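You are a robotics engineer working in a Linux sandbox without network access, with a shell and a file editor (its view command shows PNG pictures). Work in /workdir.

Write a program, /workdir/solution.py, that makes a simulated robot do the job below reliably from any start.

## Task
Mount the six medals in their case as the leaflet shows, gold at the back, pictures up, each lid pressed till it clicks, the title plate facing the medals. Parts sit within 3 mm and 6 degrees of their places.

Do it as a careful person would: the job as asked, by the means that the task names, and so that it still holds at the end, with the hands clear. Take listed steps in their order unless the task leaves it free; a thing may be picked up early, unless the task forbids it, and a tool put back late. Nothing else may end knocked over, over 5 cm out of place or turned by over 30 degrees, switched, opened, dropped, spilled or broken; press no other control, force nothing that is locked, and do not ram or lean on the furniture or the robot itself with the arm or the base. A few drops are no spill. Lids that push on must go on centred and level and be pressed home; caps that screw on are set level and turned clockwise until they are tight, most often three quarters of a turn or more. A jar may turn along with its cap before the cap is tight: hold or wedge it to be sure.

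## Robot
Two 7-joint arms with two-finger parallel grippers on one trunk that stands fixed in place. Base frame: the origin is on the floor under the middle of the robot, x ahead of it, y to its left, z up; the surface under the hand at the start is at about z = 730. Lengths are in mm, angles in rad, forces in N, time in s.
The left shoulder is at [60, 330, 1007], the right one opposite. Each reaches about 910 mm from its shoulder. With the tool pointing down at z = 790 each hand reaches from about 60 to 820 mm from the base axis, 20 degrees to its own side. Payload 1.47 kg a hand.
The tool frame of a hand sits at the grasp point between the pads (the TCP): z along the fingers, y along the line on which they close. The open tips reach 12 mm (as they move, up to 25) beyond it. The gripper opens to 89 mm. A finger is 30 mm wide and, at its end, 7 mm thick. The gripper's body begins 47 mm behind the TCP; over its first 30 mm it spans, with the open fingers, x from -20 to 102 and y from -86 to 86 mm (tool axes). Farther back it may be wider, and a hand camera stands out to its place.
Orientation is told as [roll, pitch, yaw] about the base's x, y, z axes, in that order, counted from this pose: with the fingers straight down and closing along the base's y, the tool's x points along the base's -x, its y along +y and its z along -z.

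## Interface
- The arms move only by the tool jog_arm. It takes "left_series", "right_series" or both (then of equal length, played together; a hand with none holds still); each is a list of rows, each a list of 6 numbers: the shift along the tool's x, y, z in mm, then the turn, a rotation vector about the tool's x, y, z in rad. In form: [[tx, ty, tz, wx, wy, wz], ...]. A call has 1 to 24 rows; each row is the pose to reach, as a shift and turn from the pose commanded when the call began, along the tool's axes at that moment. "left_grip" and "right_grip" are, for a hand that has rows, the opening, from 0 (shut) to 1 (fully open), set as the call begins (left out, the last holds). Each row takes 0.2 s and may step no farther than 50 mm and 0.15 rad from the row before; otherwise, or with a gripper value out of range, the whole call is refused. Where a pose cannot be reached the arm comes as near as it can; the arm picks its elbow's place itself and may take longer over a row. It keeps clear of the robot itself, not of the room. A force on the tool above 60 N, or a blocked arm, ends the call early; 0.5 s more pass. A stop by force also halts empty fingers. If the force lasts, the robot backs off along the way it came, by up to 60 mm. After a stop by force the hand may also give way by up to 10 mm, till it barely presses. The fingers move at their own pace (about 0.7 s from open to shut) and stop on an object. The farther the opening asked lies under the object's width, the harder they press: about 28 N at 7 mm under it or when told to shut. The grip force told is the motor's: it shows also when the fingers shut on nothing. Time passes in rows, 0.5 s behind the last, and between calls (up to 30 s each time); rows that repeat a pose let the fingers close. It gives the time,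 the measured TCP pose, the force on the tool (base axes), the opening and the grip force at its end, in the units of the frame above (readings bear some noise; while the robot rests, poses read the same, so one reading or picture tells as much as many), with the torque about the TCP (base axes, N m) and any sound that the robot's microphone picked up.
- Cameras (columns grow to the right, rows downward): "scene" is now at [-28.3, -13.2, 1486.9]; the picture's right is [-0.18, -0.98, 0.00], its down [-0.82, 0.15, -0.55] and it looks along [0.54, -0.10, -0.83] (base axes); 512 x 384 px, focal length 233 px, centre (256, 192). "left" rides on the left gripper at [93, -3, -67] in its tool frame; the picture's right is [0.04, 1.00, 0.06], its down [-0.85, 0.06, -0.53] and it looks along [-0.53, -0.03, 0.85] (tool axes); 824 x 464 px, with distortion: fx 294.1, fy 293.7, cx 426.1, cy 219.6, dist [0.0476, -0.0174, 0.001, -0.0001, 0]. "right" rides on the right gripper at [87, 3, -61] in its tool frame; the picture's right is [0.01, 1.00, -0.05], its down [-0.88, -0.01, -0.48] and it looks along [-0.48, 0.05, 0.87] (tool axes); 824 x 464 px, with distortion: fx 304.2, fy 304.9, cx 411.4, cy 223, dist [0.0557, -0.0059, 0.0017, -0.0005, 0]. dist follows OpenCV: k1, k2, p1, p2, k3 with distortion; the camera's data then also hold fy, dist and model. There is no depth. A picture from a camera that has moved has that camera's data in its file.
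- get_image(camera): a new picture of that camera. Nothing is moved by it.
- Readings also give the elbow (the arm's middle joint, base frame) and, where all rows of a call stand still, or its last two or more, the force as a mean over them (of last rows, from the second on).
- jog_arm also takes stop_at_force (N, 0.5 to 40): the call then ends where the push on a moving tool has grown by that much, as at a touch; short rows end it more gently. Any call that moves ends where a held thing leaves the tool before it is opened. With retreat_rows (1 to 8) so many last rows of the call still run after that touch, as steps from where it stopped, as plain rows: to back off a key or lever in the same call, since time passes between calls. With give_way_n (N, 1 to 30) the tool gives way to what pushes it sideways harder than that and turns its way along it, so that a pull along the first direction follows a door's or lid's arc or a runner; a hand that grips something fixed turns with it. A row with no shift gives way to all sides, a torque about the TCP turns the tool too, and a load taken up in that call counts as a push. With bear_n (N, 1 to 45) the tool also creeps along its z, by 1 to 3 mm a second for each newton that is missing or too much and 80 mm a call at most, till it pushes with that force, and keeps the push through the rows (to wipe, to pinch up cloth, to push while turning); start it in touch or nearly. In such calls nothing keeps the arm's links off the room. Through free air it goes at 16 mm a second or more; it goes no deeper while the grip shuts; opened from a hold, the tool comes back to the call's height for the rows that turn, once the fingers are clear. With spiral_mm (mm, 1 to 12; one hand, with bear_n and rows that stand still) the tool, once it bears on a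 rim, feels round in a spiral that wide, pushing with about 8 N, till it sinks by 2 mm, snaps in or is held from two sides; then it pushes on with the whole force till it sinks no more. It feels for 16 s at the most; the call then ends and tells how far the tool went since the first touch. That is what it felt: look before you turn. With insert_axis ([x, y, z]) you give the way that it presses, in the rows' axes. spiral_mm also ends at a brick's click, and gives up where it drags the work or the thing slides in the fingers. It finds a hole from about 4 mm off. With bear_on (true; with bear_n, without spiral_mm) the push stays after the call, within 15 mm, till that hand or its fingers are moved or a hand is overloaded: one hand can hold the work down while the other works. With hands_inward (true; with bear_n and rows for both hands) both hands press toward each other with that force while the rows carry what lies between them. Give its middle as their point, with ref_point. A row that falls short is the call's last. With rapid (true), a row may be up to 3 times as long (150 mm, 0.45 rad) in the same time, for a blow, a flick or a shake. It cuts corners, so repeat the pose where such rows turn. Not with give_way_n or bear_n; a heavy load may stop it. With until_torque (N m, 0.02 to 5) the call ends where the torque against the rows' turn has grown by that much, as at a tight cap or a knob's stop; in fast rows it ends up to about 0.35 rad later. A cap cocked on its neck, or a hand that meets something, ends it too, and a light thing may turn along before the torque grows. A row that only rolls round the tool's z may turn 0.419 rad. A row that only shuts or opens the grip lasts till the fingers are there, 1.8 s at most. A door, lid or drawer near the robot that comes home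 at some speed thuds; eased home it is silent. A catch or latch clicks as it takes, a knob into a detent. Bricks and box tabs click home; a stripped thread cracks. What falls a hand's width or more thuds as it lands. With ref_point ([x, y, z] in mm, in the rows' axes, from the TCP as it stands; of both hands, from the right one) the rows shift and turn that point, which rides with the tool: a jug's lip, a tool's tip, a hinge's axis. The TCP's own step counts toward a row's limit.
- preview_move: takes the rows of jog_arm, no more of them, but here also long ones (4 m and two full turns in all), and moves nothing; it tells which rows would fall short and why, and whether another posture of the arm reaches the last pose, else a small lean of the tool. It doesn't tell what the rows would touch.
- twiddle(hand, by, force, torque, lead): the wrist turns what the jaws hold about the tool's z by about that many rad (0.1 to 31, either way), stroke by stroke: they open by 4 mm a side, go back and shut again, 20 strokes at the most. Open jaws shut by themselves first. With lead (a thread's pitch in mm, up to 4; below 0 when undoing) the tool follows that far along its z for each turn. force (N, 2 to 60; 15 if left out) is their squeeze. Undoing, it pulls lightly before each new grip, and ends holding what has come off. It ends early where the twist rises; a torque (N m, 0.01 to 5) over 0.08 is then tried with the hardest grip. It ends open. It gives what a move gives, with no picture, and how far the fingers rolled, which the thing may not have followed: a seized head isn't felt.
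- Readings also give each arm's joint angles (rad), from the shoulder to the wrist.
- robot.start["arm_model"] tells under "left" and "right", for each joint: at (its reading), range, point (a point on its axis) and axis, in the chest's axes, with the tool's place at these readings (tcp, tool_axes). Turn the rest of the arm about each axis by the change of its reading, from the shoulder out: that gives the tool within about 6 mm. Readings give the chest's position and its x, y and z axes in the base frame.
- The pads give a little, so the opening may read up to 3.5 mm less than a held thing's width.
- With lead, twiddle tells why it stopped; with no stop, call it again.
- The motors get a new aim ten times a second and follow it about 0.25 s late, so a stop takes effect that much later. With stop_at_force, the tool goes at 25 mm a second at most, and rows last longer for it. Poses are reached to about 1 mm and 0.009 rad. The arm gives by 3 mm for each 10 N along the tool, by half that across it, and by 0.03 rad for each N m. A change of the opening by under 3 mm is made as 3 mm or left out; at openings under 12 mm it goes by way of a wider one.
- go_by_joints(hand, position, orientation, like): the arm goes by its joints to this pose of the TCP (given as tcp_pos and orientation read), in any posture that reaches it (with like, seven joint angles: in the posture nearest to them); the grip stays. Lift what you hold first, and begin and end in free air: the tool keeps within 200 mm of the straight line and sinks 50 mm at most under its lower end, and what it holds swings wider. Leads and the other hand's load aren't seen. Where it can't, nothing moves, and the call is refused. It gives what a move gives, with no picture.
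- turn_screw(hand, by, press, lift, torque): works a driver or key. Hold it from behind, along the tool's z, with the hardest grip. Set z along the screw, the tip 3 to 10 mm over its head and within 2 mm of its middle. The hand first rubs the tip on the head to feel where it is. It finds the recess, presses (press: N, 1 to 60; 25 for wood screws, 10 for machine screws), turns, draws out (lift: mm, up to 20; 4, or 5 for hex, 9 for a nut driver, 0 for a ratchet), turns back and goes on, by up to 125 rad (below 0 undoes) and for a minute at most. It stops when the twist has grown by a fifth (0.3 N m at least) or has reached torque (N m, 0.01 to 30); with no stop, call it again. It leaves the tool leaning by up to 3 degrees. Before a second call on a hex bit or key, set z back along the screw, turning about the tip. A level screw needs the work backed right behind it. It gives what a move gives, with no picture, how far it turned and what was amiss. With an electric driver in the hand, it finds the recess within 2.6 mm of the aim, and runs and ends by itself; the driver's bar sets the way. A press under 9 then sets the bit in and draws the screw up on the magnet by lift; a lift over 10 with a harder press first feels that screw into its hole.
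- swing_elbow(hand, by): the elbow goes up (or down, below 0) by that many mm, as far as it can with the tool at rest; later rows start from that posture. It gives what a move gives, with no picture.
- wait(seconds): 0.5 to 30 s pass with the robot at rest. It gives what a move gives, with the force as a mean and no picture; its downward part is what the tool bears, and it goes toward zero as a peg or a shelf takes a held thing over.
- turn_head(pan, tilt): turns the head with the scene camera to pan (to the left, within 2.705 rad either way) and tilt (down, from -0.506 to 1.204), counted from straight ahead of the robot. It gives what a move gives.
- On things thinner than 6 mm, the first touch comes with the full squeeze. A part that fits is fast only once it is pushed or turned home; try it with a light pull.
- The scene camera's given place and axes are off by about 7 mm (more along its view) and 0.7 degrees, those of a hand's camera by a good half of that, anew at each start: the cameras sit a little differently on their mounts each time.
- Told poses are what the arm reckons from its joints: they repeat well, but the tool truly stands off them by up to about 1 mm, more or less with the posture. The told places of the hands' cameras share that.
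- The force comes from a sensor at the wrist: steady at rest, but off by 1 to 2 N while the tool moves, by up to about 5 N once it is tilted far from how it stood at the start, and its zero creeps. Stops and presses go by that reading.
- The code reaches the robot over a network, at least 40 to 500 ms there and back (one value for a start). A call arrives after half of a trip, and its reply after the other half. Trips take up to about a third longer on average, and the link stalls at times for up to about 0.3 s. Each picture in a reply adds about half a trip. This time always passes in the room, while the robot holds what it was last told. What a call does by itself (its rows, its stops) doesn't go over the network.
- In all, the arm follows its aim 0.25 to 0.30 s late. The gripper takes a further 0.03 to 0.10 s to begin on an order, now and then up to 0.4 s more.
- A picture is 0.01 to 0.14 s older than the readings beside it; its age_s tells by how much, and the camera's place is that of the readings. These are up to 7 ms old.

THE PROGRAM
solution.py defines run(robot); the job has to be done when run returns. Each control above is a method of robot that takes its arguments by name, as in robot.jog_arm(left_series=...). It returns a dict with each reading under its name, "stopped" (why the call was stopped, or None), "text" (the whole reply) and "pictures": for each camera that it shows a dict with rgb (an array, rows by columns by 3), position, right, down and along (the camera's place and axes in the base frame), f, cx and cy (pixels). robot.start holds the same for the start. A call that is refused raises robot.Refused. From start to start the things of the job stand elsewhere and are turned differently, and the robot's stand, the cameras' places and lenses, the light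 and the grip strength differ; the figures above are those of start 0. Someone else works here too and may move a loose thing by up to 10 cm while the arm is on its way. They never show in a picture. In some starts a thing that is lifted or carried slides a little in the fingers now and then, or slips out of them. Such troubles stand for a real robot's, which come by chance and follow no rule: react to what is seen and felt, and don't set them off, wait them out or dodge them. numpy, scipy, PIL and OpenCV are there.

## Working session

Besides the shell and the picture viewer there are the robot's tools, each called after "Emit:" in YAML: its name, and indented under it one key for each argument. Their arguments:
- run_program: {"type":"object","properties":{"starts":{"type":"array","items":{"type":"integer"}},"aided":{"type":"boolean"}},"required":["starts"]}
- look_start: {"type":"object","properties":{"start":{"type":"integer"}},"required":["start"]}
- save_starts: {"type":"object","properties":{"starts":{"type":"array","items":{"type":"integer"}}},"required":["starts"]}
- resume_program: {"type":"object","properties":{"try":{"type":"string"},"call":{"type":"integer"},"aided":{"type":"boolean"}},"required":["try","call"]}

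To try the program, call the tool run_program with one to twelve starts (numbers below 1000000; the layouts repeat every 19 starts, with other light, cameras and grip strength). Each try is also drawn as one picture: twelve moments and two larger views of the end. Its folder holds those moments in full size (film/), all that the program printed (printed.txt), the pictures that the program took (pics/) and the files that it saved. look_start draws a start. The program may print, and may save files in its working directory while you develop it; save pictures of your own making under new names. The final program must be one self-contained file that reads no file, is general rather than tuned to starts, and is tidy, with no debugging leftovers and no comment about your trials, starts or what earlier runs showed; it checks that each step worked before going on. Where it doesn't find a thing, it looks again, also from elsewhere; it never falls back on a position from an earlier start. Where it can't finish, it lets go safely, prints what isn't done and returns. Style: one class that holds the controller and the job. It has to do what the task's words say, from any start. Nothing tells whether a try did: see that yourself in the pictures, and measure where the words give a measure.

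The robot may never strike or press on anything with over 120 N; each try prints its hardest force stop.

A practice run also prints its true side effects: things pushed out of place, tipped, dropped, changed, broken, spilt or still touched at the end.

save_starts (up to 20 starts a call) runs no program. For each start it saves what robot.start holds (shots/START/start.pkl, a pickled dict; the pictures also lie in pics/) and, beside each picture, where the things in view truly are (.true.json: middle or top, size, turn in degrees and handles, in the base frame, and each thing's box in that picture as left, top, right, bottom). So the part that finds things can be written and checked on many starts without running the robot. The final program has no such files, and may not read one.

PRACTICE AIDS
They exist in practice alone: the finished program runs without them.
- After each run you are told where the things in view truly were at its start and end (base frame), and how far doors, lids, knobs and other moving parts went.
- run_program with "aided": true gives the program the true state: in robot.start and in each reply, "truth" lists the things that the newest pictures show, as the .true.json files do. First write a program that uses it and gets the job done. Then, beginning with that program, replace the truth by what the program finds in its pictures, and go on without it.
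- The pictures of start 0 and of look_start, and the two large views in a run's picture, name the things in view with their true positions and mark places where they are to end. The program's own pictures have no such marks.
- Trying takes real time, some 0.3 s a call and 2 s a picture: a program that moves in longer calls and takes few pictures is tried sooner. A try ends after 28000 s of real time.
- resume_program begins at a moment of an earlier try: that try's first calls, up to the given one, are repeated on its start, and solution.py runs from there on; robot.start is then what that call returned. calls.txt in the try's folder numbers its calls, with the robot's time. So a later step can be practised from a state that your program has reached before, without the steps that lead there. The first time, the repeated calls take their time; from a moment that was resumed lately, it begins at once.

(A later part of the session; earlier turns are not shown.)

```bash
cd /workdir && cat dev/p1_vision.py | head -520
```

```text
"""Mounts six medals in their case: capsules, gold, silver, lids, title plate.

Lengths are in mm and angles in rad. The set's measures are given for scale 1;
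the scale itself, all heights and the cameras' errors are measured in each run.
"""
from contextlib import suppress
from itertools import product
from types import SimpleNamespace

import cv2
import numpy as np
from scipy.ndimage import gaussian_filter1d, maximum_filter
from scipy.optimize import least_squares
from scipy.spatial.transform import Rotation

# The robot.
SIDE = {"left": 1, "right": -1}
FINGERS_DOWN = np.diag([-1.0, 1.0, -1.0])
UP = np.array([0.0, 0.0, 1.0])
FULL_OPENING = 88.8
FINGER_HALF_WIDTH = 15.5
SHOULDER = np.array([60.0, 330.0, 1007.0])
TOOL_LENGTH = 247.0
WRIST_OFFSET = 76.0
ARM_REACH = 638.0
WRIST_RANGE = (0.3, 5.6)
ELBOW_UP = [-1.93, 0.88, 2.18, 2.22, -0.68, 1.54, -2.34]

# Each the elbow's rise, the target's place from the case's middle, its distance, and the hand's yaw and pitch.
CALIBRATION_VIEWS = ((0, -90, 150, 300, 0.0, 0.25), (-120, -70, 100, 260, 0.4, 0.0), (0, -25, 20, 195, 1.2, 0.25),
                     (120, -25, 20, 195, 2.3, 0.2), (0, -25, 20, 195, 1.6, 0.0), (0, -25, 20, 195, 0.8, 0.0),
                     (0, -60, -70, 240, 0.0, 0.1), (0, -25, 20, 195, 0.0, -0.3))

# The case. Its frame lies in the middle of its top, x toward the slot.
CASE_HALF = np.array([90.0, 120.0])
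CASE_HEIGHT = 17.3
HOLE_DEPTH = 4.8
HOLE_X = {"gold": 25.15, "silver": -48.35}
HOLE_Y = (75.4, -3.93, -77.44)
HOLE_RADIUS = (27.21, 23.37, 19.54)
SLOT = np.array([76.43, 0.0, 10.45])
BLOCK_HALF_LENGTH = 55.5

# The mat on which the set is laid out, measured from the case's place on it.
MAT_OUTLINE = np.array([[-188.0, -424.0], [139.0, 424.0]])
MAT_THICKNESS = 12.0
PEDESTALS = [(-118.0, side * y) for side in (1, -1) for y in (193.0, 275.0, 357.0)]
PEDESTAL_HEIGHT = 8.6
RAILS = [(-145.5, y) for y in (-28.0, -14.0, 0.0, 14.0, 28.0)]

# The parts; sizes are counted from large to small.
SIZES = ("large", "medium", "small")
METALS = ("gold", "silver")
CAPSULE_RADIUS = (26.9, 23.05, 19.2)
MEDAL_RADIUS = (21.15, 17.3, 13.45)
HEIGHT = {"capsule": 12.5, "lid": 7.8, "gold": 3.85, "silver": 3.85}
SHOULDER_HEIGHT = 7.7
SEAT_HEIGHT = {"capsule": 0.0, "lid": 9.0, "gold": 6.6, "silver": 6.6}
PLATE_HALF = np.array([2.0, 48.5, 17.5])
PLATE_SEAT_HEIGHT = 18.2
TITLE_HEIGHT = 6.2
HOLES = tuple(product(METALS, range(3)))

# How far a held part stands out below the finger tips.
PROTRUSION = {"capsule": 2.4, "lid": 0.0, "gold": -2.6, "silver": -2.6, "plate": 16.0}

# The medals' pictures, upright: lighthouse, harbour and mountains.
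TONES = "#*+-:."
PICTURES = """\
           :-:--:                        ::::::                        ::::::
        **-:::-::---                  ::::::::::::                  ::::::::::::
      ..::::::::::::--              ....::::::::::::              ...::--:.:::::::
     :....:::::::::::--            ......::::::::::::            .....:::...:::::::
    -::*++*-::::::::::::          ::::::::::::::::::::          :::::::::...::::::::
   --::----::::::::::::::        ::::::::::::::::::::::        :::::::::.....::::::::
  ::--::..::::::::::::::::      ::::::::::::::::::::::::      :-::::::::......::::::::
  ::::::..::::::::::::::-:      ::::::::::::::::::::::::      :::::::::--:..-:::::::::
 :::::::..:::::::::::---:::    :::::::::::::::::::::::::.    :::::::::-++-.:++-::::::::
 :::::::..::::::::------:::    :::*-:-:::::-::::::::::::.    ::::::::-++++--+++-:::::::
 :::::::..:::::::::----::::    +++#*-*-:-:+#-::::::::::..    ::::::::-++++++++++-::::::
:::::::----:::::::::::::::::  -**+++*#*+#+**+:::::::::::::  :::--:::-+++++++++++-:::::::
:::::::+##*:::::::::::::::::  -.:-++-++*#*+++-------------  :::++-::+++++++++++++-::---:
:::::::*##*:::::::::::::::::  :::-*++*++*++*+----------+--  ::-+++--++++++++++++++:-++-:
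:::::::*##*:::::::::::::::::  :+:-*++#++#++#+-+---------:-  :-++++++++++++++++++++-++++-
:::::::-+++:::::::::::::::::  -+--*++*++*++*+++-++++---::-  :-++++++++++++++++++++++++++
:-*+:::....:::::::::::::-:::  ++++++++++++++++-:++++++-:.+  -+++++++++++++++++++++++++++
 ###*--...:-++++++++++++--+    +++++++-++++++-:.-+++++::.    ++++++++++++++++++++++++++
 ::::++...:+******+*****-:+    +--+++++++++++::.:+++++-+-    ++++++++++++++++++++++++++
 .-:.++....+***++++****+***    ++++++++++++++::.:+++++*##    ++++++++++++++++++++++++++
  #+.**....+****+*********      ++++++++++++-:-..-++++++      ++++++++++++++++++++++++
  #+-**----*#*************      ********#*++-:-..:++++++      ++++++++++++++++++++**++
   #*###########*********        #**###*#*++::-..:+++++        +++*++++++++++**++***+
    ####*#######**++****          ++**++**+***#*+++-++          ++#*+++++*+++#*++*#*
     **##########++++++            +**++*++*#####*+++            +#*++++**+--#+--##
      ##*########***+*              *+++*+++*+**++++              #+---:+*:::#-.-#
        **########**                  ++*+++++++++                  .:+:+#:.:#+.
           ######                        ++++++                        :+#-.:
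"""


# ---------------------------------------------------------------- geometry

def apart(a, b):
    """The level distance between points."""
    return np.linalg.norm(np.asarray(a)[..., :2] - np.asarray(b)[..., :2], axis=-1)


def unit(v):
    return v / np.maximum(np.linalg.norm(v, axis=-1, keepdims=True), 1e-9)


def wrapped(angle):
    return (angle + np.pi) % (2 * np.pi) - np.pi


def turned(vector):
    return cv2.Rodrigues(np.array(vector, float))[0]


def about_z(angle):
    return turned([0.0, 0.0, angle])


def tool_axes(yaw, pitch=0.0, roll=0.0):
    return about_z(yaw) @ turned([0.0, pitch, 0.0]) @ turned([roll, 0.0, 0.0]) @ FINGERS_DOWN


def tool_angles(axes):
    return Rotation.from_matrix(axes @ FINGERS_DOWN).as_euler("xyz")[::-1]


def tip_length(opening):
    """How far the finger tips reach beyond the TCP; they swing on links."""
    return np.sqrt(55.0 ** 2 - (opening / 2 - 9.2) ** 2) - 29.7


def axes_of(pose):
    """A pose is x, y, z, yaw, pitch and roll."""
    return tool_axes(*pose[3:])


def shifted(pose, shift):
    return np.r_[pose[:3] + shift, pose[3:]]


def lifted(pose, height):
    return shifted(pose, height * UP)


def from_tool(pose, points):
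    return pose[:3] + points @ axes_of(pose).T


def pose_for(point, offset, *angles):
    """The pose that brings `offset`, given in the tool's frame, to `point`."""
    return np.r_[point - tool_axes(*angles) @ offset, angles, 0.0, 0.0][:6]


def path_through(poses, step):
    """The poses with as many between them as a row's limits ask."""
    path = poses[:1]
    for pose in poses[1:]:
        change = pose - path[-1]
        count = max(np.linalg.norm(change[:3]) / step, abs(change[3:]).sum() / 0.14)
        path += list(np.linspace(path[-1], pose, int(np.ceil(count - 1e-6)) + 1)[1:])
    return path


def tip_height(pose, opening):
    """The height of the fingers' lowest corner."""
    return pose[2] - tip_length(opening) * np.cos(pose[4]) - FINGER_HALF_WIDTH * abs(np.sin(pose[4]))


def hold_point(opening, pitch, protrusion):
    """Where a level part's underside lies in a hand that leans by `pitch`."""
    along = np.clip(-200 * pitch, -9.0, 9.0)
    corner = (FINGER_HALF_WIDTH - abs(along)) * abs(np.sin(pitch))
    drop = protrusion if protrusion < 0 else protrusion + corner
    return np.array([along, 0.0, tip_length(opening)]) - drop * UP @ tool_axes(0.0, pitch)


def bearing(hand, point):
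    return np.arctan2(point[1] - hand.shoulder[1], point[0] - hand.shoulder[0])


def wrist_turn(hand, pose):
    """How far the last joint stands from the end of its travel."""
    return hand.side * (pose[3] - bearing(hand, pose))


def unwound(hand, pose):
    """The same pose with the yaw that the last joint can get to."""
    turns = np.floor((wrist_turn(hand, pose) + 0.4) / (2 * np.pi))
    return pose - [0, 0, 0, hand.side * 2 * np.pi * turns, 0, 0]


def overreach(hand, pose):
    """By how much the wrist would lie too far from the shoulder."""
    along = axes_of(pose)[:, 2]
    to_shoulder = hand.shoulder - pose[:3] + TOOL_LENGTH * along
    axial = to_shoulder @ along
    return np.hypot(np.linalg.norm(to_shoulder - axial * along) - WRIST_OFFSET, axial) - ARM_REACH


def reaches(hand, pose):
    return (WRIST_RANGE[0] <= wrist_turn(hand, pose) <= WRIST_RANGE[1]
            and max(overreach(hand, pose), overreach(hand, lifted(pose, 40))) <= 0)


def drawn_in(hand, pose):
    """The pose, moved toward the shoulder till it is in reach."""
    inward = unit((hand.shoulder - pose[:3]) * [1, 1, 0])
    for _ in range(4):
        pose = shifted(pose, inward * max(overreach(hand, pose), 0))
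    return pose


def leaning(hand, point, opening, yaw):
    """A pose with the finger tips at a point, leaning no more than the reach asks."""
    poses = [pose_for(point, hold_point(opening, pitch, 0.0), yaw, pitch) for pitch in np.arange(0.0, -0.46, -0.04)]
    return unwound(hand, min(poses, key=lambda pose: max(overreach(hand, pose), -2)))


def joint_twists(arm, angles):
    """How each of the five middle joints moves the hand: rows of its axis and that axis's moment."""
    origin, axes, twists = SHOULDER[2] * UP, np.eye(3), []
    for point, axis, turn in zip(arm["point"], np.array(arm["axis"]), np.subtract(angles, arm["at"])):
        centre = origin + axes @ point
        twists.append(np.r_[axes @ axis, np.cross(centre, axes @ axis)])
        axes = axes @ turned(axis * turn)
        origin = centre - axes @ point
    return np.array(twists[1:6])


def displaced(twist, point, axes):
    return point + np.cross(twist[:3], point) + twist[3:], turned(twist[:3]) @ axes


def drift_of(pose, twist):
    """By how much a small twist changes a pose."""
    point, axes = displaced(twist, pose[:3], axes_of(pose))
    return np.r_[point - pose[:3], wrapped(tool_angles(axes) - pose[3:])]


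def box(low, high):
    return np.array(list(product(*zip(low, high))), float)


def ring(count):
    """Radial and tangential unit vectors round the z axis."""
    a = (np.arange(count) + 0.5) * 2 * np.pi / count
    return np.c_[np.cos(a), np.sin(a), 0 * a], np.c_[-np.sin(a), np.cos(a), 0 * a]


def rectangle(half, spacing):
    """Points, tangents and outward normals along a level rectangle."""
    rows = []
    for out in np.array([[1.0, 0, 0], [0, 1.0, 0], [-1.0, 0, 0], [0, -1.0, 0]]):
        along = np.cross(UP, out)
        depth, length = abs(out[:2]) @ half, abs(along[:2]) @ half
        for t in np.linspace(1.5 - length, length - 1.5, max(3, int(2 * length / spacing))):
            rows.append((out * depth + along * t, along, out))
    return tuple(np.array(rows).transpose(1, 0, 2))


# ----------------------------------------------------------------- cameras

def make_view(picture):
    u, _, vt = np.linalg.svd([picture["right"], picture["down"], picture["along"]])
    rgb = np.asarray(picture["rgb"], np.float32)
    return SimpleNamespace(
        rgb=rgb, eye=np.array(picture["position"], float), axes=u @ vt,
        focal=np.array([picture["f"], picture.get("fy", picture["f"])]),
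        centre=np.array([picture["cx"], picture["cy"]]),
        dist=np.array(picture.get("dist", np.zeros(5)), float),
        free=np.pad(np.ones(np.subtract(rgb.shape[:2], 8), np.uint8), 4), layers={})


def corrected(view, error):
    """The true view, from the camera's shift and turn on its mount and the joints' offsets."""
    eye, axes = displaced(error[6:] @ view.twists, view.eye + error[:3] @ view.axes, view.axes.T @ turned(error[3:6]))
    return SimpleNamespace(**{**vars(view), "eye": eye, "axes": axes.T})


def project(view, points):
    q = (points - view.eye) @ view.axes.T
    x, y = (q[..., i] / np.maximum(q[..., 2], 1.0) for i in (0, 1))
    k1, k2, p1, p2, k3 = view.dist
    r = x * x + y * y
    near = np.minimum(r, 3.6)
    gain, fade = 1 + near * (k1 + near * (k2 + near * k3)), near / np.maximum(r, 1e-9)
    bent = [x * gain + fade * (2 * p1 * x * y + p2 * (r + 2 * x * x)),
            y * gain + fade * (2 * p2 * x * y + p1 * (r + 2 * y * y))]
    return np.stack(bent, -1) * view.focal + view.centre


def sample(image, pixels, how=cv2.INTER_LINEAR):
    grid = np.clip(pixels, -100, 2000).astype(np.float32)
    if grid.ndim == 2:
        return sample(image, grid[None], how)[0]
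    return cv2.remap(image, grid, None, how, borderMode=cv2.BORDER_REPLICATE)


def in_sight(view, points):
    return sample(view.free, project(view, points), cv2.INTER_NEAREST) > 0


def without(view, *solids):
    """The view with all that these convex solids cover masked out."""
    free = view.free.copy()
    for corners in solids:
        hull = cv2.convexHull(np.round(project(view, corners)).astype(np.int32))
        cv2.fillConvexPoly(free, hull, 0)
        cv2.polylines(free, [hull], True, 0, 5)
    return SimpleNamespace(**{**vars(view), "free": free})


def finger_solids(opening):
    """Boxes round the pads, their backs and their links, in the tool's frame."""
    y, tip = opening / 2, tip_length(opening)
    links = np.r_[box((-17, y + 1, tip - 45), (17, y + 22, tip - 38)),
                  box((-17, 8, -50), (17, 75, -49))]
    finger = [box((-16, y, tip - 45), (16, y + 7.5, tip)),
              box((-10, y, tip - 45), (10, y + 15, tip - 1)), links]
    return [corners * [1, side, 1] for corners in finger for side in (1, -1)]


def plane_grid(origin, rows, columns, half, step):
    """Points of a plane as a picture: `rows` points up in it, `columns` to its left."""
    a, b = (np.arange(int(h / step), -int(h / step) - 1, -1) * step for h in half)
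    return origin + a[:, None, None] * rows + b[None, :, None] * columns


def level_grid(origin, half, step, yaw=0.0):
    axes = about_z(yaw)
    return plane_grid(origin, axes[:, 0], axes[:, 1], half, step)


def peaks_of(image, size, least):
    """The rows and columns of an image's peaks, the highest first."""
    peaks = np.argwhere((image == maximum_filter(image, size)) & (image > least))
    return sorted(map(tuple, peaks), key=lambda at: -image[at])


def layer(view, name):
    """A picture in which things of this kind stand out as bright."""
    if name not in view.layers:
        r, g, b = cv2.split(view.rgb)
        recipes = {
            "case": lambda: 100 * np.log((b + 12) / (np.maximum(r, g) + 12)),
            "mat": lambda: 100 * np.log((g + 12) / (0.6 * r + 0.4 * b + 12)),
            "capsule": lambda: 90 * np.log(np.minimum(np.minimum(r, 1.3 * g), 1.7 * b) + 30),
            "lid": lambda: -60 * np.log(np.maximum(np.maximum(r, g), b) + 25),
            "plate": lambda: 100 * np.log((r + 6) / (0.5 * (g + b) + 6)),
            "brass": lambda: np.log((r + 10) / (b + 30) ** 0.3),
            "light": lambda: np.log((r + g) / 2 + 8)}
        view.layers[name] = recipes[name]()
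    return view.layers[name]


# ------------------------------------------------------- fitting to edges

def find_edges(view, name, points, tangents, outward, reach):
    """Looks for edges within `reach` pixels of a model's points.

    With a layer's name it takes those where the layer falls off outward,
    without one any change of colour.
    """
    pixels = project(view, points)
    along = unit(project(view, points + 0.1 * tangents) - pixels)
    normal = np.c_[along[:, 1], -along[:, 0]]
    normal[((project(view, points + 0.1 * outward) - pixels) * normal).sum(1) < 0] *= -1
    steps = np.arange(-reach - 2.5, reach + 2.6, 0.5)
    lines = pixels[:, None] + steps[:, None] * normal[:, None]
    image = layer(view, name) if name else view.rgb
    profile = sum(sample(image, lines + k * along[:, None], cv2.INTER_CUBIC) for k in (-1, 0, 1))
    slope = gaussian_filter1d(profile, 1.3 + reach / 10, axis=1, order=1) * 2 / 3
    slope = -slope if name else np.linalg.norm(slope, axis=2)
    peaks = (slope >= np.roll(slope, 1, 1)) & (slope > np.roll(slope, -1, 1)) & (abs(steps) <= reach)
    best = (peaks * slope * np.exp(-0.5 * (steps / reach) ** 2)).argmax(1).clip(1, len(steps) - 2)
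    rows = np.arange(len(points))
    a, b, c = (slope[rows, best + k] for k in (-1, 0, 1))
    offset = steps[best] + np.clip(0.25 * (a - c) / np.minimum(a - 2 * b + c, -1e-6), -0.5, 0.5)
    found = pixels + offset[:, None] * normal
    free = sample(view.free, pixels, cv2.INTER_NEAREST) > 0
    return SimpleNamespace(pixels=found, normal=normal, offset=offset, free=free,
                           good=free & peaks[rows, best] & (b > 1.8))


def edge_errors(view, points, edges):
    good = edges.good
    return ((project(view, points[good]) - edges.pixels[good]) * edges.normal[good]).sum(1)


def fit(model, views, start, spread, stages):
    """Fits model(values, view) -> points, tangents, outward, visible to the views.

    `spread` tells how far each value may stray from `start` (0 holds it) and
    `stages` lists the layers and search widths. The result's `score` is the
    share of the visible outline that lies on an edge.
    """
    start, spread = np.array(start, float), np.array(spread, float)
    values, loose = start.copy(), np.flatnonzero(spread)

    def observe(name, reach):
        found = []
        for view in views:
            *outline, visible = model(values, view)
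            edges = find_edges(view, name, *outline, reach)
            edges.good &= visible
            edges.free &= visible
            found.append(edges)
        return found

    def errors(at):
        return np.concatenate([edge_errors(v, model(at, v)[0], e) for v, e in zip(views, seen)])

    for name, reach in stages:
        seen = observe(name, reach)
        base = errors(values)
        nudges = np.diag(spread * 1e-3)[loose]
        slopes = np.array([errors(values + nudge) - base for nudge in nudges]).T * 1e3
        strayed, step = (values - start)[loose] / spread[loose], np.zeros(len(loose))
        for width in reach * np.array([1.0, 0.6, 0.4, 0.25, 0.25]):
            weighted = slopes.T / (1 + ((base + slopes @ step) / width) ** 2) ** 2
            step = -np.linalg.solve(weighted @ slopes + np.eye(len(loose)), weighted @ base + strayed)
        values[loose] += step * spread[loose]
    seen = observe(stages[-1][0], 2.5)
    hits = sum(np.exp(-0.5 * (e.offset[e.good] / 0.8) ** 2).sum() for e in seen)
    count = sum(e.free.sum() for e in seen)
    return SimpleNamespace(values=values, score=hits / max(count, 12), edges=seen)


# ---------------------------------------------------------------- the case

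def case_frame(values):
    """Origin and scaled axes from x, y, z, yaw, scale and two slants."""
    return values[:3], turned([*values[5:7], 0.0]) @ about_z(values[3]) * values[4]


def on_case(values, x, y, z=0.0):
    origin, axes = case_frame(values)
    return origin + axes @ [x, y, z]


def hole_centre(case, hole, height=0.0):
    return on_case(case, HOLE_X[hole[0]], HOLE_Y[hole[1]], height)


def outside(values, low, high, points):
    """How far points lie outside a rectangle that is given in the case's frame."""
    local = ((points - values[:3]) @ about_z(values[3]))[..., :2]
    return np.maximum(local - np.multiply(high, values[4]), np.multiply(low, values[4]) - local).max(-1)


def case_model(filled, with_walls):
    """The edges of the case's blue top; `filled` names holes that hold a capsule."""
    radial, tangent = ring(48)
    pieces = [(*rectangle(CASE_HALF, 4.0), "border")]
    for metal, size in HOLES:
        rim = [HOLE_X[metal], HOLE_Y[size], 0.0] + HOLE_RADIUS[size] * radial
        pieces.append((rim, tangent, -radial, "filled" if (metal, size) in filled else "empty"))
    points, tangents, outward = (np.vstack([piece[i] for piece in pieces]) for i in range(3))
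    role = np.concatenate([[piece[3]] * len(piece[0]) for piece in pieces])
    border, empty = role == "border", role == "empty"
    behind_block = (points[:, 0] > SLOT[0]) & (abs(points[:, 1]) < BLOCK_HALF_LENGTH + 12)

    def model(values, view):
        origin, axes = case_frame(values)
        placed, out = points @ axes.T + origin, outward @ axes.T
        facing = (unit(view.eye - placed) * out).sum(1)
        placed[(border | with_walls) & (facing > 0)] -= HOLE_DEPTH * axes[:, 2]
        return placed, tangents @ axes.T, out, (border | empty | (facing < -0.3)) & ~behind_block
    return model


def fit_case(view, start, spread, filled=(), reaches=(8, 4)):
    """Fits first to where the blue ends, then to the holes' sharper rims."""
    rough = fit(case_model(filled, True), [view], start, spread, [("case", reach) for reach in reaches])
    return fit(case_model(filled, False), [view], rough.values, spread, [(None, 2), (None, 1.5)])


def hand_eye(views, sightings, touch=None):
    """The arm's and its camera's errors, and the case's pose and scale, that make all sightings agree.

    `touch` is a view that was taken with the finger tips on the case's top.
    """
    marks = box((-60, -80, 0), (60, 80, 0))[::2]

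    def marks_of(case):
        origin, axes = case_frame(case)
        return origin + marks @ axes.T

    def misfit(values):
        error, case = values[:11], np.r_[values[11:], 0.0, 0.0]
        rows = [error / np.repeat([30, 0.1, 0.02], [3, 3, 5]), [2 * (case[4] - 1)]]
        if touch:
            rows.append([2 * (touch.tips + drift_of(touch.pose, error[6:] @ touch.twists)[2] - case[2])])
        for view, seen in zip(views, sightings):
            true = corrected(view, error)
            rays = (marks_of(seen) - view.eye) @ view.axes.T @ true.axes
            rows.append((true.eye + rays * case[4] / seen[4] - marks_of(case)).ravel())
        return np.concatenate(rows)

    best = least_squares(misfit, np.r_[np.zeros(11), sightings[-1][:5]], x_scale="jac", loss="soft_l1", f_scale=0.3)
    return best.x[:11], np.r_[best.x[11:], 0.0, 0.0], best.fun.std()


def search_case(view, near, half, scales):
    """Finds the blue top with its six holes on the level plane through `near`."""
    step = 2.5
    grid = level_grid(np.array(near, float), half, step)
    valid = in_sight(view, grid)
    blue = sample(layer(view, "case"), project(view, grid))
    if valid.sum() < 3000:
        return None
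    low, high = np.percentile(blue[valid], 25), np.sort(blue[valid])[-1500]
    evidence = (np.clip((blue - low) / max(high - low, 10.0) * 4 - 2.2, -1, 1) * valid).astype(np.float32)
    patch = level_grid(np.zeros(3), (150, 165), step)
    best = (0.3, None)
```

```bash
cd /workdir && sed -n 520,770p dev/p1_vision.py
```

```text
    best = (0.3, None)
    for scale, yaw in product(scales, np.arange(-0.5, 0.51, 0.04)):
        local = (patch @ about_z(yaw))[..., :2] / scale
        beyond = (abs(local) - CASE_HALF).max(-1)
        shape = np.where(beyond < 0, 1.0, -1.0) * (beyond < 15)
        for metal, size in HOLES:
            shape[np.linalg.norm(local - [HOLE_X[metal], HOLE_Y[size]], axis=-1) < HOLE_RADIUS[size]] = -1
        match = cv2.filter2D(evidence, -1, shape.astype(np.float32), borderType=cv2.BORDER_CONSTANT)
        score = match.max() / abs(shape).sum()
        if score > best[0]:
            best = (score, np.r_[grid[np.unravel_index(match.argmax(), match.shape)], yaw, scale, 0, 0])
    return best[1]


# ------------------------------------------------------------- round parts

def radius_of(kind, size):
    return (MEDAL_RADIUS if kind in METALS else CAPSULE_RADIUS)[size]


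def part_axes(values):
    """A part's axes from its x, y, z, two slants and turn."""
    return turned([*values[3:5], 0.0]) @ about_z(values[5])


def disc_model(kind, size, scale, floor):
    """The outline and the inner rim of a capsule or a lid, as far as they lie over `floor`."""
    r, h = CAPSULE_RADIUS[size], HEIGHT[kind]
    if kind == "capsule":
        profile = [(0, 0), (r - 0.9, 0), (r, 1.5), (r, SHOULDER_HEIGHT), (r - 3.25, h), (r - 4.65, h), (r - 4.65, 8)]
        polarity, always = [1, 1, 1, 1, -1], [0, 0, 1, 0, 0]
    else:
        profile = [(0, 0), (r - 0.05, 0), (r - 0.05, h - 0.4), (r - 0.5, h), (r - 4.85, h), (r - 4.85, h - 0.6), (r, h - 0.6)]
        polarity, always = [1, 1, 1, -1, -1], [0] * 5
    profile = (np.array(profile) - [0, h / 2]) * scale
    faces = unit(np.diff(profile, axis=0)[:, ::-1] * [1, -1])
    radial, tangent = ring(64)
    points, before, after = (np.vstack([a * radial + b * UP for a, b in rows])
                             for rows in (profile[1:-1], faces[:-1], faces[1:]))
    tangents, outward = np.tile(tangent, (5, 1)), np.vstack([sign * radial for sign in polarity])

    def model(values, view):
        axes = part_axes(values)
        to_eye = (view.eye - values[:3]) @ axes - points
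        first, second = (to_eye * before).sum(1) > 0, (to_eye * after).sum(1) > 0
        visible = (first != second) | (second & (np.repeat(always, 64) > 0))
        placed = points @ axes.T + values[:3]
        return placed, tangents @ axes.T, outward @ axes.T, visible & (placed[:, 2] > floor)
    return model


def find_discs(view, origin, half, scale):
    """Lists the round things on the level plane through `origin`."""
    grid = level_grid(origin, half, 1.0)
    pixels = project(view, grid)
    valid = cv2.erode(sample(view.free, pixels, cv2.INTER_NEAREST), np.ones((3, 3))) > 0
    valid &= unit(view.eye - grid)[..., 2] > 0.5
    colour = np.log(cv2.GaussianBlur(sample(view.rgb, pixels), (0, 0), 0.8) + 15)
    across, down = (cv2.Sobel(colour, -1, *order, scale=1 / 8) for order in ((1, 0), (0, 1)))
    energy = (across ** 2 + down ** 2).sum(-1) + 0.035 ** 2
    double = [((across ** 2 - down ** 2).sum(-1) / energy * valid).astype(np.float32),
              (2 * (across * down).sum(-1) / energy * valid).astype(np.float32)]
    radii = np.arange(11.0, 30.0) * scale
    row, column = np.mgrid[-33:34, -33:34]
    angle, rounds = 2 * np.arctan2(row, column), []
    for radius in radii:
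        band = np.exp(-0.5 * ((np.hypot(row, column) - radius) / 0.7) ** 2)
        rounds.append(sum(cv2.filter2D(part, -1, band * wave(angle) / band.sum())
                          for part, wave in zip(double, (np.cos, np.sin))))
    rounds = np.array(rounds)
    best = rounds.max(0)
    discs = []
    for i, j in peaks_of(best * valid, 15, 0.5):
        around = rounds[:, max(i - 2, 0):i + 3, max(j - 2, 0):j + 3].max((1, 2))
        radius = radii[around > 0.8 * best[i, j]].max()
        if all(np.linalg.norm(grid[i, j] - d.centre) > 0.8 * max(radius, d.radius) for d in discs):
            discs.append(SimpleNamespace(centre=grid[i, j].copy(), radius=radius, score=best[i, j], view=view))
    return discs


def fit_medal(views, size, scale, start, spread):
    """Fits a medal's x, y, z, two slants and turn to the picture on its face.

    The result's `score` is the correlation with that picture.
    """
    rows = [line.ljust(90)[30 * size:30 * size + 28] for line in PICTURES.splitlines()]
    tones = np.array([[TONES.find(sign) for sign in row] for row in rows])
    x, y = (13.5 - np.argwhere(tones >= 0).T) * 1.6 / 28
    shading = np.linalg.qr(np.array([x ** i * y ** j for i in range(4) for j in range(4 - i)]).T)[0]
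    face = (np.c_[x, y, 0 * x] * MEDAL_RADIUS[size] + UP * HEIGHT["gold"] / 2) * scale

    def detail(values):
        return unit(values - values @ shading @ shading.T)

    def seen(view, points):
        return detail(sample(layer(view, "light"), project(view, points)))

    def misfit(at):
        points = face @ part_axes(at).T + at[:3]
        return np.concatenate([seen(view, points) - picture for view in views]) * 20

    picture = detail(tones[tones >= 0])
    start, spread = np.r_[start[:5], 0.0], np.r_[spread, 1.0]
    turns = np.radians(np.arange(-180, 180, 5))
    faces = np.array([face @ part_axes([*start[:5], turn]).T for turn in turns]) + start[:3]
    shifts = level_grid(np.zeros(3), (3, 3), 1).reshape(-1, 3) * MEDAL_RADIUS[size] * 0.07
    scores = np.array([seen(views[0], faces + shift) @ picture for shift in shifts])
    shift, turn = np.unravel_index(scores.argmax(), scores.shape)
    start[5] = turns[turn]
    values = start + np.r_[shifts[shift], 0, 0, 0]
    ray = np.r_[unit(views[0].eye - values[:3]), 0, 0, 0]
    values = min((values + ray * depth for depth in np.linspace(-2.5, 2.5, 31) * spread[2]),
                 key=lambda at: np.linalg.norm(misfit(at)))
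    nudges = np.diag([0.15, 0.15, 0.15, 0.02, 0.02, 0.02])
    for _ in range(10):
        slopes = np.array([(misfit(values + n) - misfit(values - n)) / (2 * n.sum()) for n in nudges])
        values = values - np.linalg.solve(slopes @ slopes.T + np.diag(spread ** -2),
                                          slopes @ misfit(values) + (values - start) / spread ** 2)
    return SimpleNamespace(values=values, score=1 - (misfit(values) ** 2).sum() / (800 * len(views)))


def fit_part(views, kind, size, scale, start, spread, reaches=(8, 4), floor=0.0):
    if kind in METALS:
        return fit_medal(views, size, scale, start, spread)
    stages = [(kind, reach) for reach in (*reaches, 2)] + [(None, 1.5)]
    return fit(disc_model(kind, size, scale, floor), views, [*start[:5], 0], [*spread, 0], stages)


def colour_at(view, centre, radius):
    """The logarithm of a circle's colour, set against the mat's to take out the light."""
    green = layer(view, "mat")[::6, ::6]
    mat = view.rgb[::6, ::6][green >= np.percentile(green, 92)]
    circle = sample(view.rgb, project(view, centre + radius * ring(40)[0]))
    return np.log((np.median(circle, axis=0) + 4) / (np.median(mat, axis=0) + 4))


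def identify(views, disc, scale):
    """Tells which part a round thing is and how it lies, or None."""
    _, green, blue = colour_at(views[0], disc.centre, 0.6 * disc.radius)
    kinds = ("capsule", "lid", "gold" if green - blue > 0.17 else "silver")
    options, depth = [], 8.0 if len(views) > 1 else 2.0
    for slant in (np.zeros(2), *(0.35 * ring(6)[0][:, :2])):
        for kind, size in product(kinds, range(3)):
            radius = radius_of(kind, size) * scale
            if abs(radius + 1 - disc.radius) > 5:
                continue
            start = [*disc.centre, *slant]
            if kind not in METALS:
                start = fit_part(views, kind, size, scale, start, [8, 8, depth, 0.02, 0.02], (16, 10, 6)).values
            found = fit_part(views, kind, size, scale, start, [8, 8, depth, 0.3, 0.3], (6, 4, 3))
            tone = colour_at(views[0], found.values[:3] + HEIGHT[kind] / 2 * UP, radius - 3.3)[1]
            log("   option", kind, size, found.values, found.score, tone, green - blue)  #dbg
            if {"capsule": tone > 0.15, "lid": tone < -0.3}.get(kind, found.score > 0.5):
                options.append(SimpleNamespace(kind=kind, size=size, radius=radius, centre=found.values[:3],
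                                               slant=found.values[3:5], turn=found.values[5], score=found.score))
                options[-1].tone, options[-1].yellow = tone, green - blue  #dbg
        if any(part.score > 0.72 for part in options):
            break
    return max(options, key=lambda part: part.score + 0.3 * (part.kind in METALS and part.score > 0.62), default=None)


def bare_spots(view, ground, half, room):
    """Points of the mat that have so much bare mat all round them."""
    grid = level_grid(ground, half, 3.0)
    valid = in_sight(view, grid)
    green = sample(cv2.GaussianBlur(layer(view, "mat"), (0, 0), 1.5), project(view, grid))
    bare = valid & (green > np.percentile(green[valid], 75) - 18)
    return grid[::4, ::4][cv2.distanceTransform(np.pad(bare, 1).astype(np.uint8), cv2.DIST_L2, 5)[1:-1:4, 1:-1:4] > room / 3]


# --------------------------------------------------------- the title plate

def fit_plate(view, rough, scale):
    """Measures the standing plate on its top edge, seen from over one end; the edge's length tells its height."""
    half = PLATE_HALF * scale
    options = []
    for turn in rough[5] + np.arange(-0.12, 0.12, 0.005):
        across, along, _ = about_z(turn).T
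        patch = plane_grid(rough[:3] + half[2] * UP, along * 10, across, (4.4, 12), 0.2)
        slope = np.tanh(25 * gaussian_filter1d(sample(layer(view, "brass"), project(view, patch)), 2, order=1))
        ridge = (slope[:, :-20] - slope[:, 20:]).mean(0) / 2
        options.append((ridge.max(), turn, patch[len(patch) // 2, 10 + ridge.argmax()], across, along))
    contrast, turn, middle, across, along = max(options, key=lambda option: option[0])
    line = plane_grid(middle, along * np.sign((view.eye - middle) @ along), across, (66, 1), 0.2)
    colour = sample(view.rgb, project(view, line)).mean(1)
    change = gaussian_filter1d(colour, 3, axis=0, order=1) / gaussian_filter1d(colour + 30, 15, axis=0)
    near, far = np.indices((len(line), len(line)))
    ends = change[near, 0] * np.linalg.norm(change, axis=1)[far] * (abs((far - near) * 0.1 / half[1] - 1) < 0.05)
    near, far = line[list(np.unravel_index(ends.argmax(), ends.shape))].mean(1)
    log("   plate edge", contrast, np.sqrt(ends.max()) * 100)  #dbg
    if contrast < 0.62 or ends.max() < 0.01 ** 2:
        return None
    top = view.eye + ((near + far) / 2 - view.eye) * 2 * half[1] / apart(near, far)
    return np.r_[top - half[2] * UP, 0.0, 0.0, turn]


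def search_plate(views, ground, board):
    """Lists the likeliest places, on the mat near `ground`, of a brass sheet that stands on its edge."""
    grid, scale = level_grid(ground, (150, 200), 1.5), board[4]
    on_mat = outside(board, *MAT_OUTLINE, grid) < -3

    def brass(height):
        points = grid + height * scale * UP
        seen = np.array([in_sight(view, points) for view in views])
        colour = np.array([sample(layer(view, "plate"), project(view, points)) for view in views])
        plain = np.array([np.percentile(c[s], 25) if s.any() else 0 for c, s in zip(colour, seen)])
        votes = np.clip((colour - plain[:, None, None] - 25) / 30, 0, 1)
        return np.where(seen, votes, 1).min(0) * (seen.sum(0) > 1)

    evidence = (brass(18) + brass(24) + brass(30)) / 3 - brass(46) / 2
    patch, turns, matches = level_grid(np.zeros(3), (63, 63), 1.5), np.radians(np.arange(-90, 90, 2)), []
    for turn in turns:
        x, y, _ = (patch @ about_z(turn) / scale).transpose(2, 0, 1)
        strips = [(abs(x - at) < PLATE_HALF[0]) & (abs(y) < PLATE_HALF[1]) for at in (0, 9, -9)]
        middle, *sides = (cv2.filter2D(evidence, -1, strip / strip.sum()) for strip in strips)
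        matches.append((middle - np.maximum(*sides).clip(0)) * on_mat)
    best, which = np.max(matches, axis=0), np.argmax(matches, axis=0)
    log("   plate search", [(best[at], grid[at], turns[which[at]]) for at in peaks_of(best, 21, 0.15)[:3]])  #dbg
    return [np.r_[grid[at] + PLATE_HALF[2] * scale * UP, 0.0, 0.0, turns[which[at]]]
            for at in peaks_of(best, 21, 0.28)[:3]]


def lettering(view, values, scale):
    """How much fine detail the plate's face shows at the height of the title."""
    axes = part_axes(values) * scale
    side = np.sign((view.eye - values[:3]) @ axes[:, 0])
    band = plane_grid(values[:3] + axes @ [side * PLATE_HALF[0], 0.0, TITLE_HEIGHT], axes[:, 2], axes[:, 1], (2.5, 38), 0.5)
    light = sample(layer(view, "light"), project(view, band))
    return np.percentile(abs(gaussian_filter1d(light, 1.2) - gaussian_filter1d(light, 8)), 70)


def plate_offset(view, centre, axes, scale):
    """How far the outermost corner of a held plate, at the end that its y points to, lies from where it should."""
    end = centre + axes[:, 1] * PLATE_HALF[1] * scale
    corner = end - axes[:, 2] * PLATE_HALF[2] * scale * np.sign((view.eye - end) @ axes[:, 1] - 18)
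    patch = plane_grid(corner, axes[:, 1], axes[:, 0], (3.5, 3.0), 0.1)
    light = np.exp(sample(layer(view, "light"), project(view, patch)))
    rise = cv2.blur(gaussian_filter1d(light / light.max(), 4, axis=0, order=1), (39, 1))[:, 20:-20]
    log("   plate end", rise.max() * 10)  #dbg
    return (patch[:, 20:-20][np.unravel_index(rise.argmax(), rise.shape)] - corner) * (rise.max() > 0.008)


def plate_pose(hand, held, foot, turn, lean=0.0):
    """The pose that sets the held plate's foot on a point, its top leaning toward its lettered side."""
    axes = about_z(turn) @ turned([0.0, lean, 0.0]) @ held.axes.T
    return unwound(hand, pose_for(foot, held.centre - held.axes[:, 2] * held.height / 2, *tool_angles(axes)))
```

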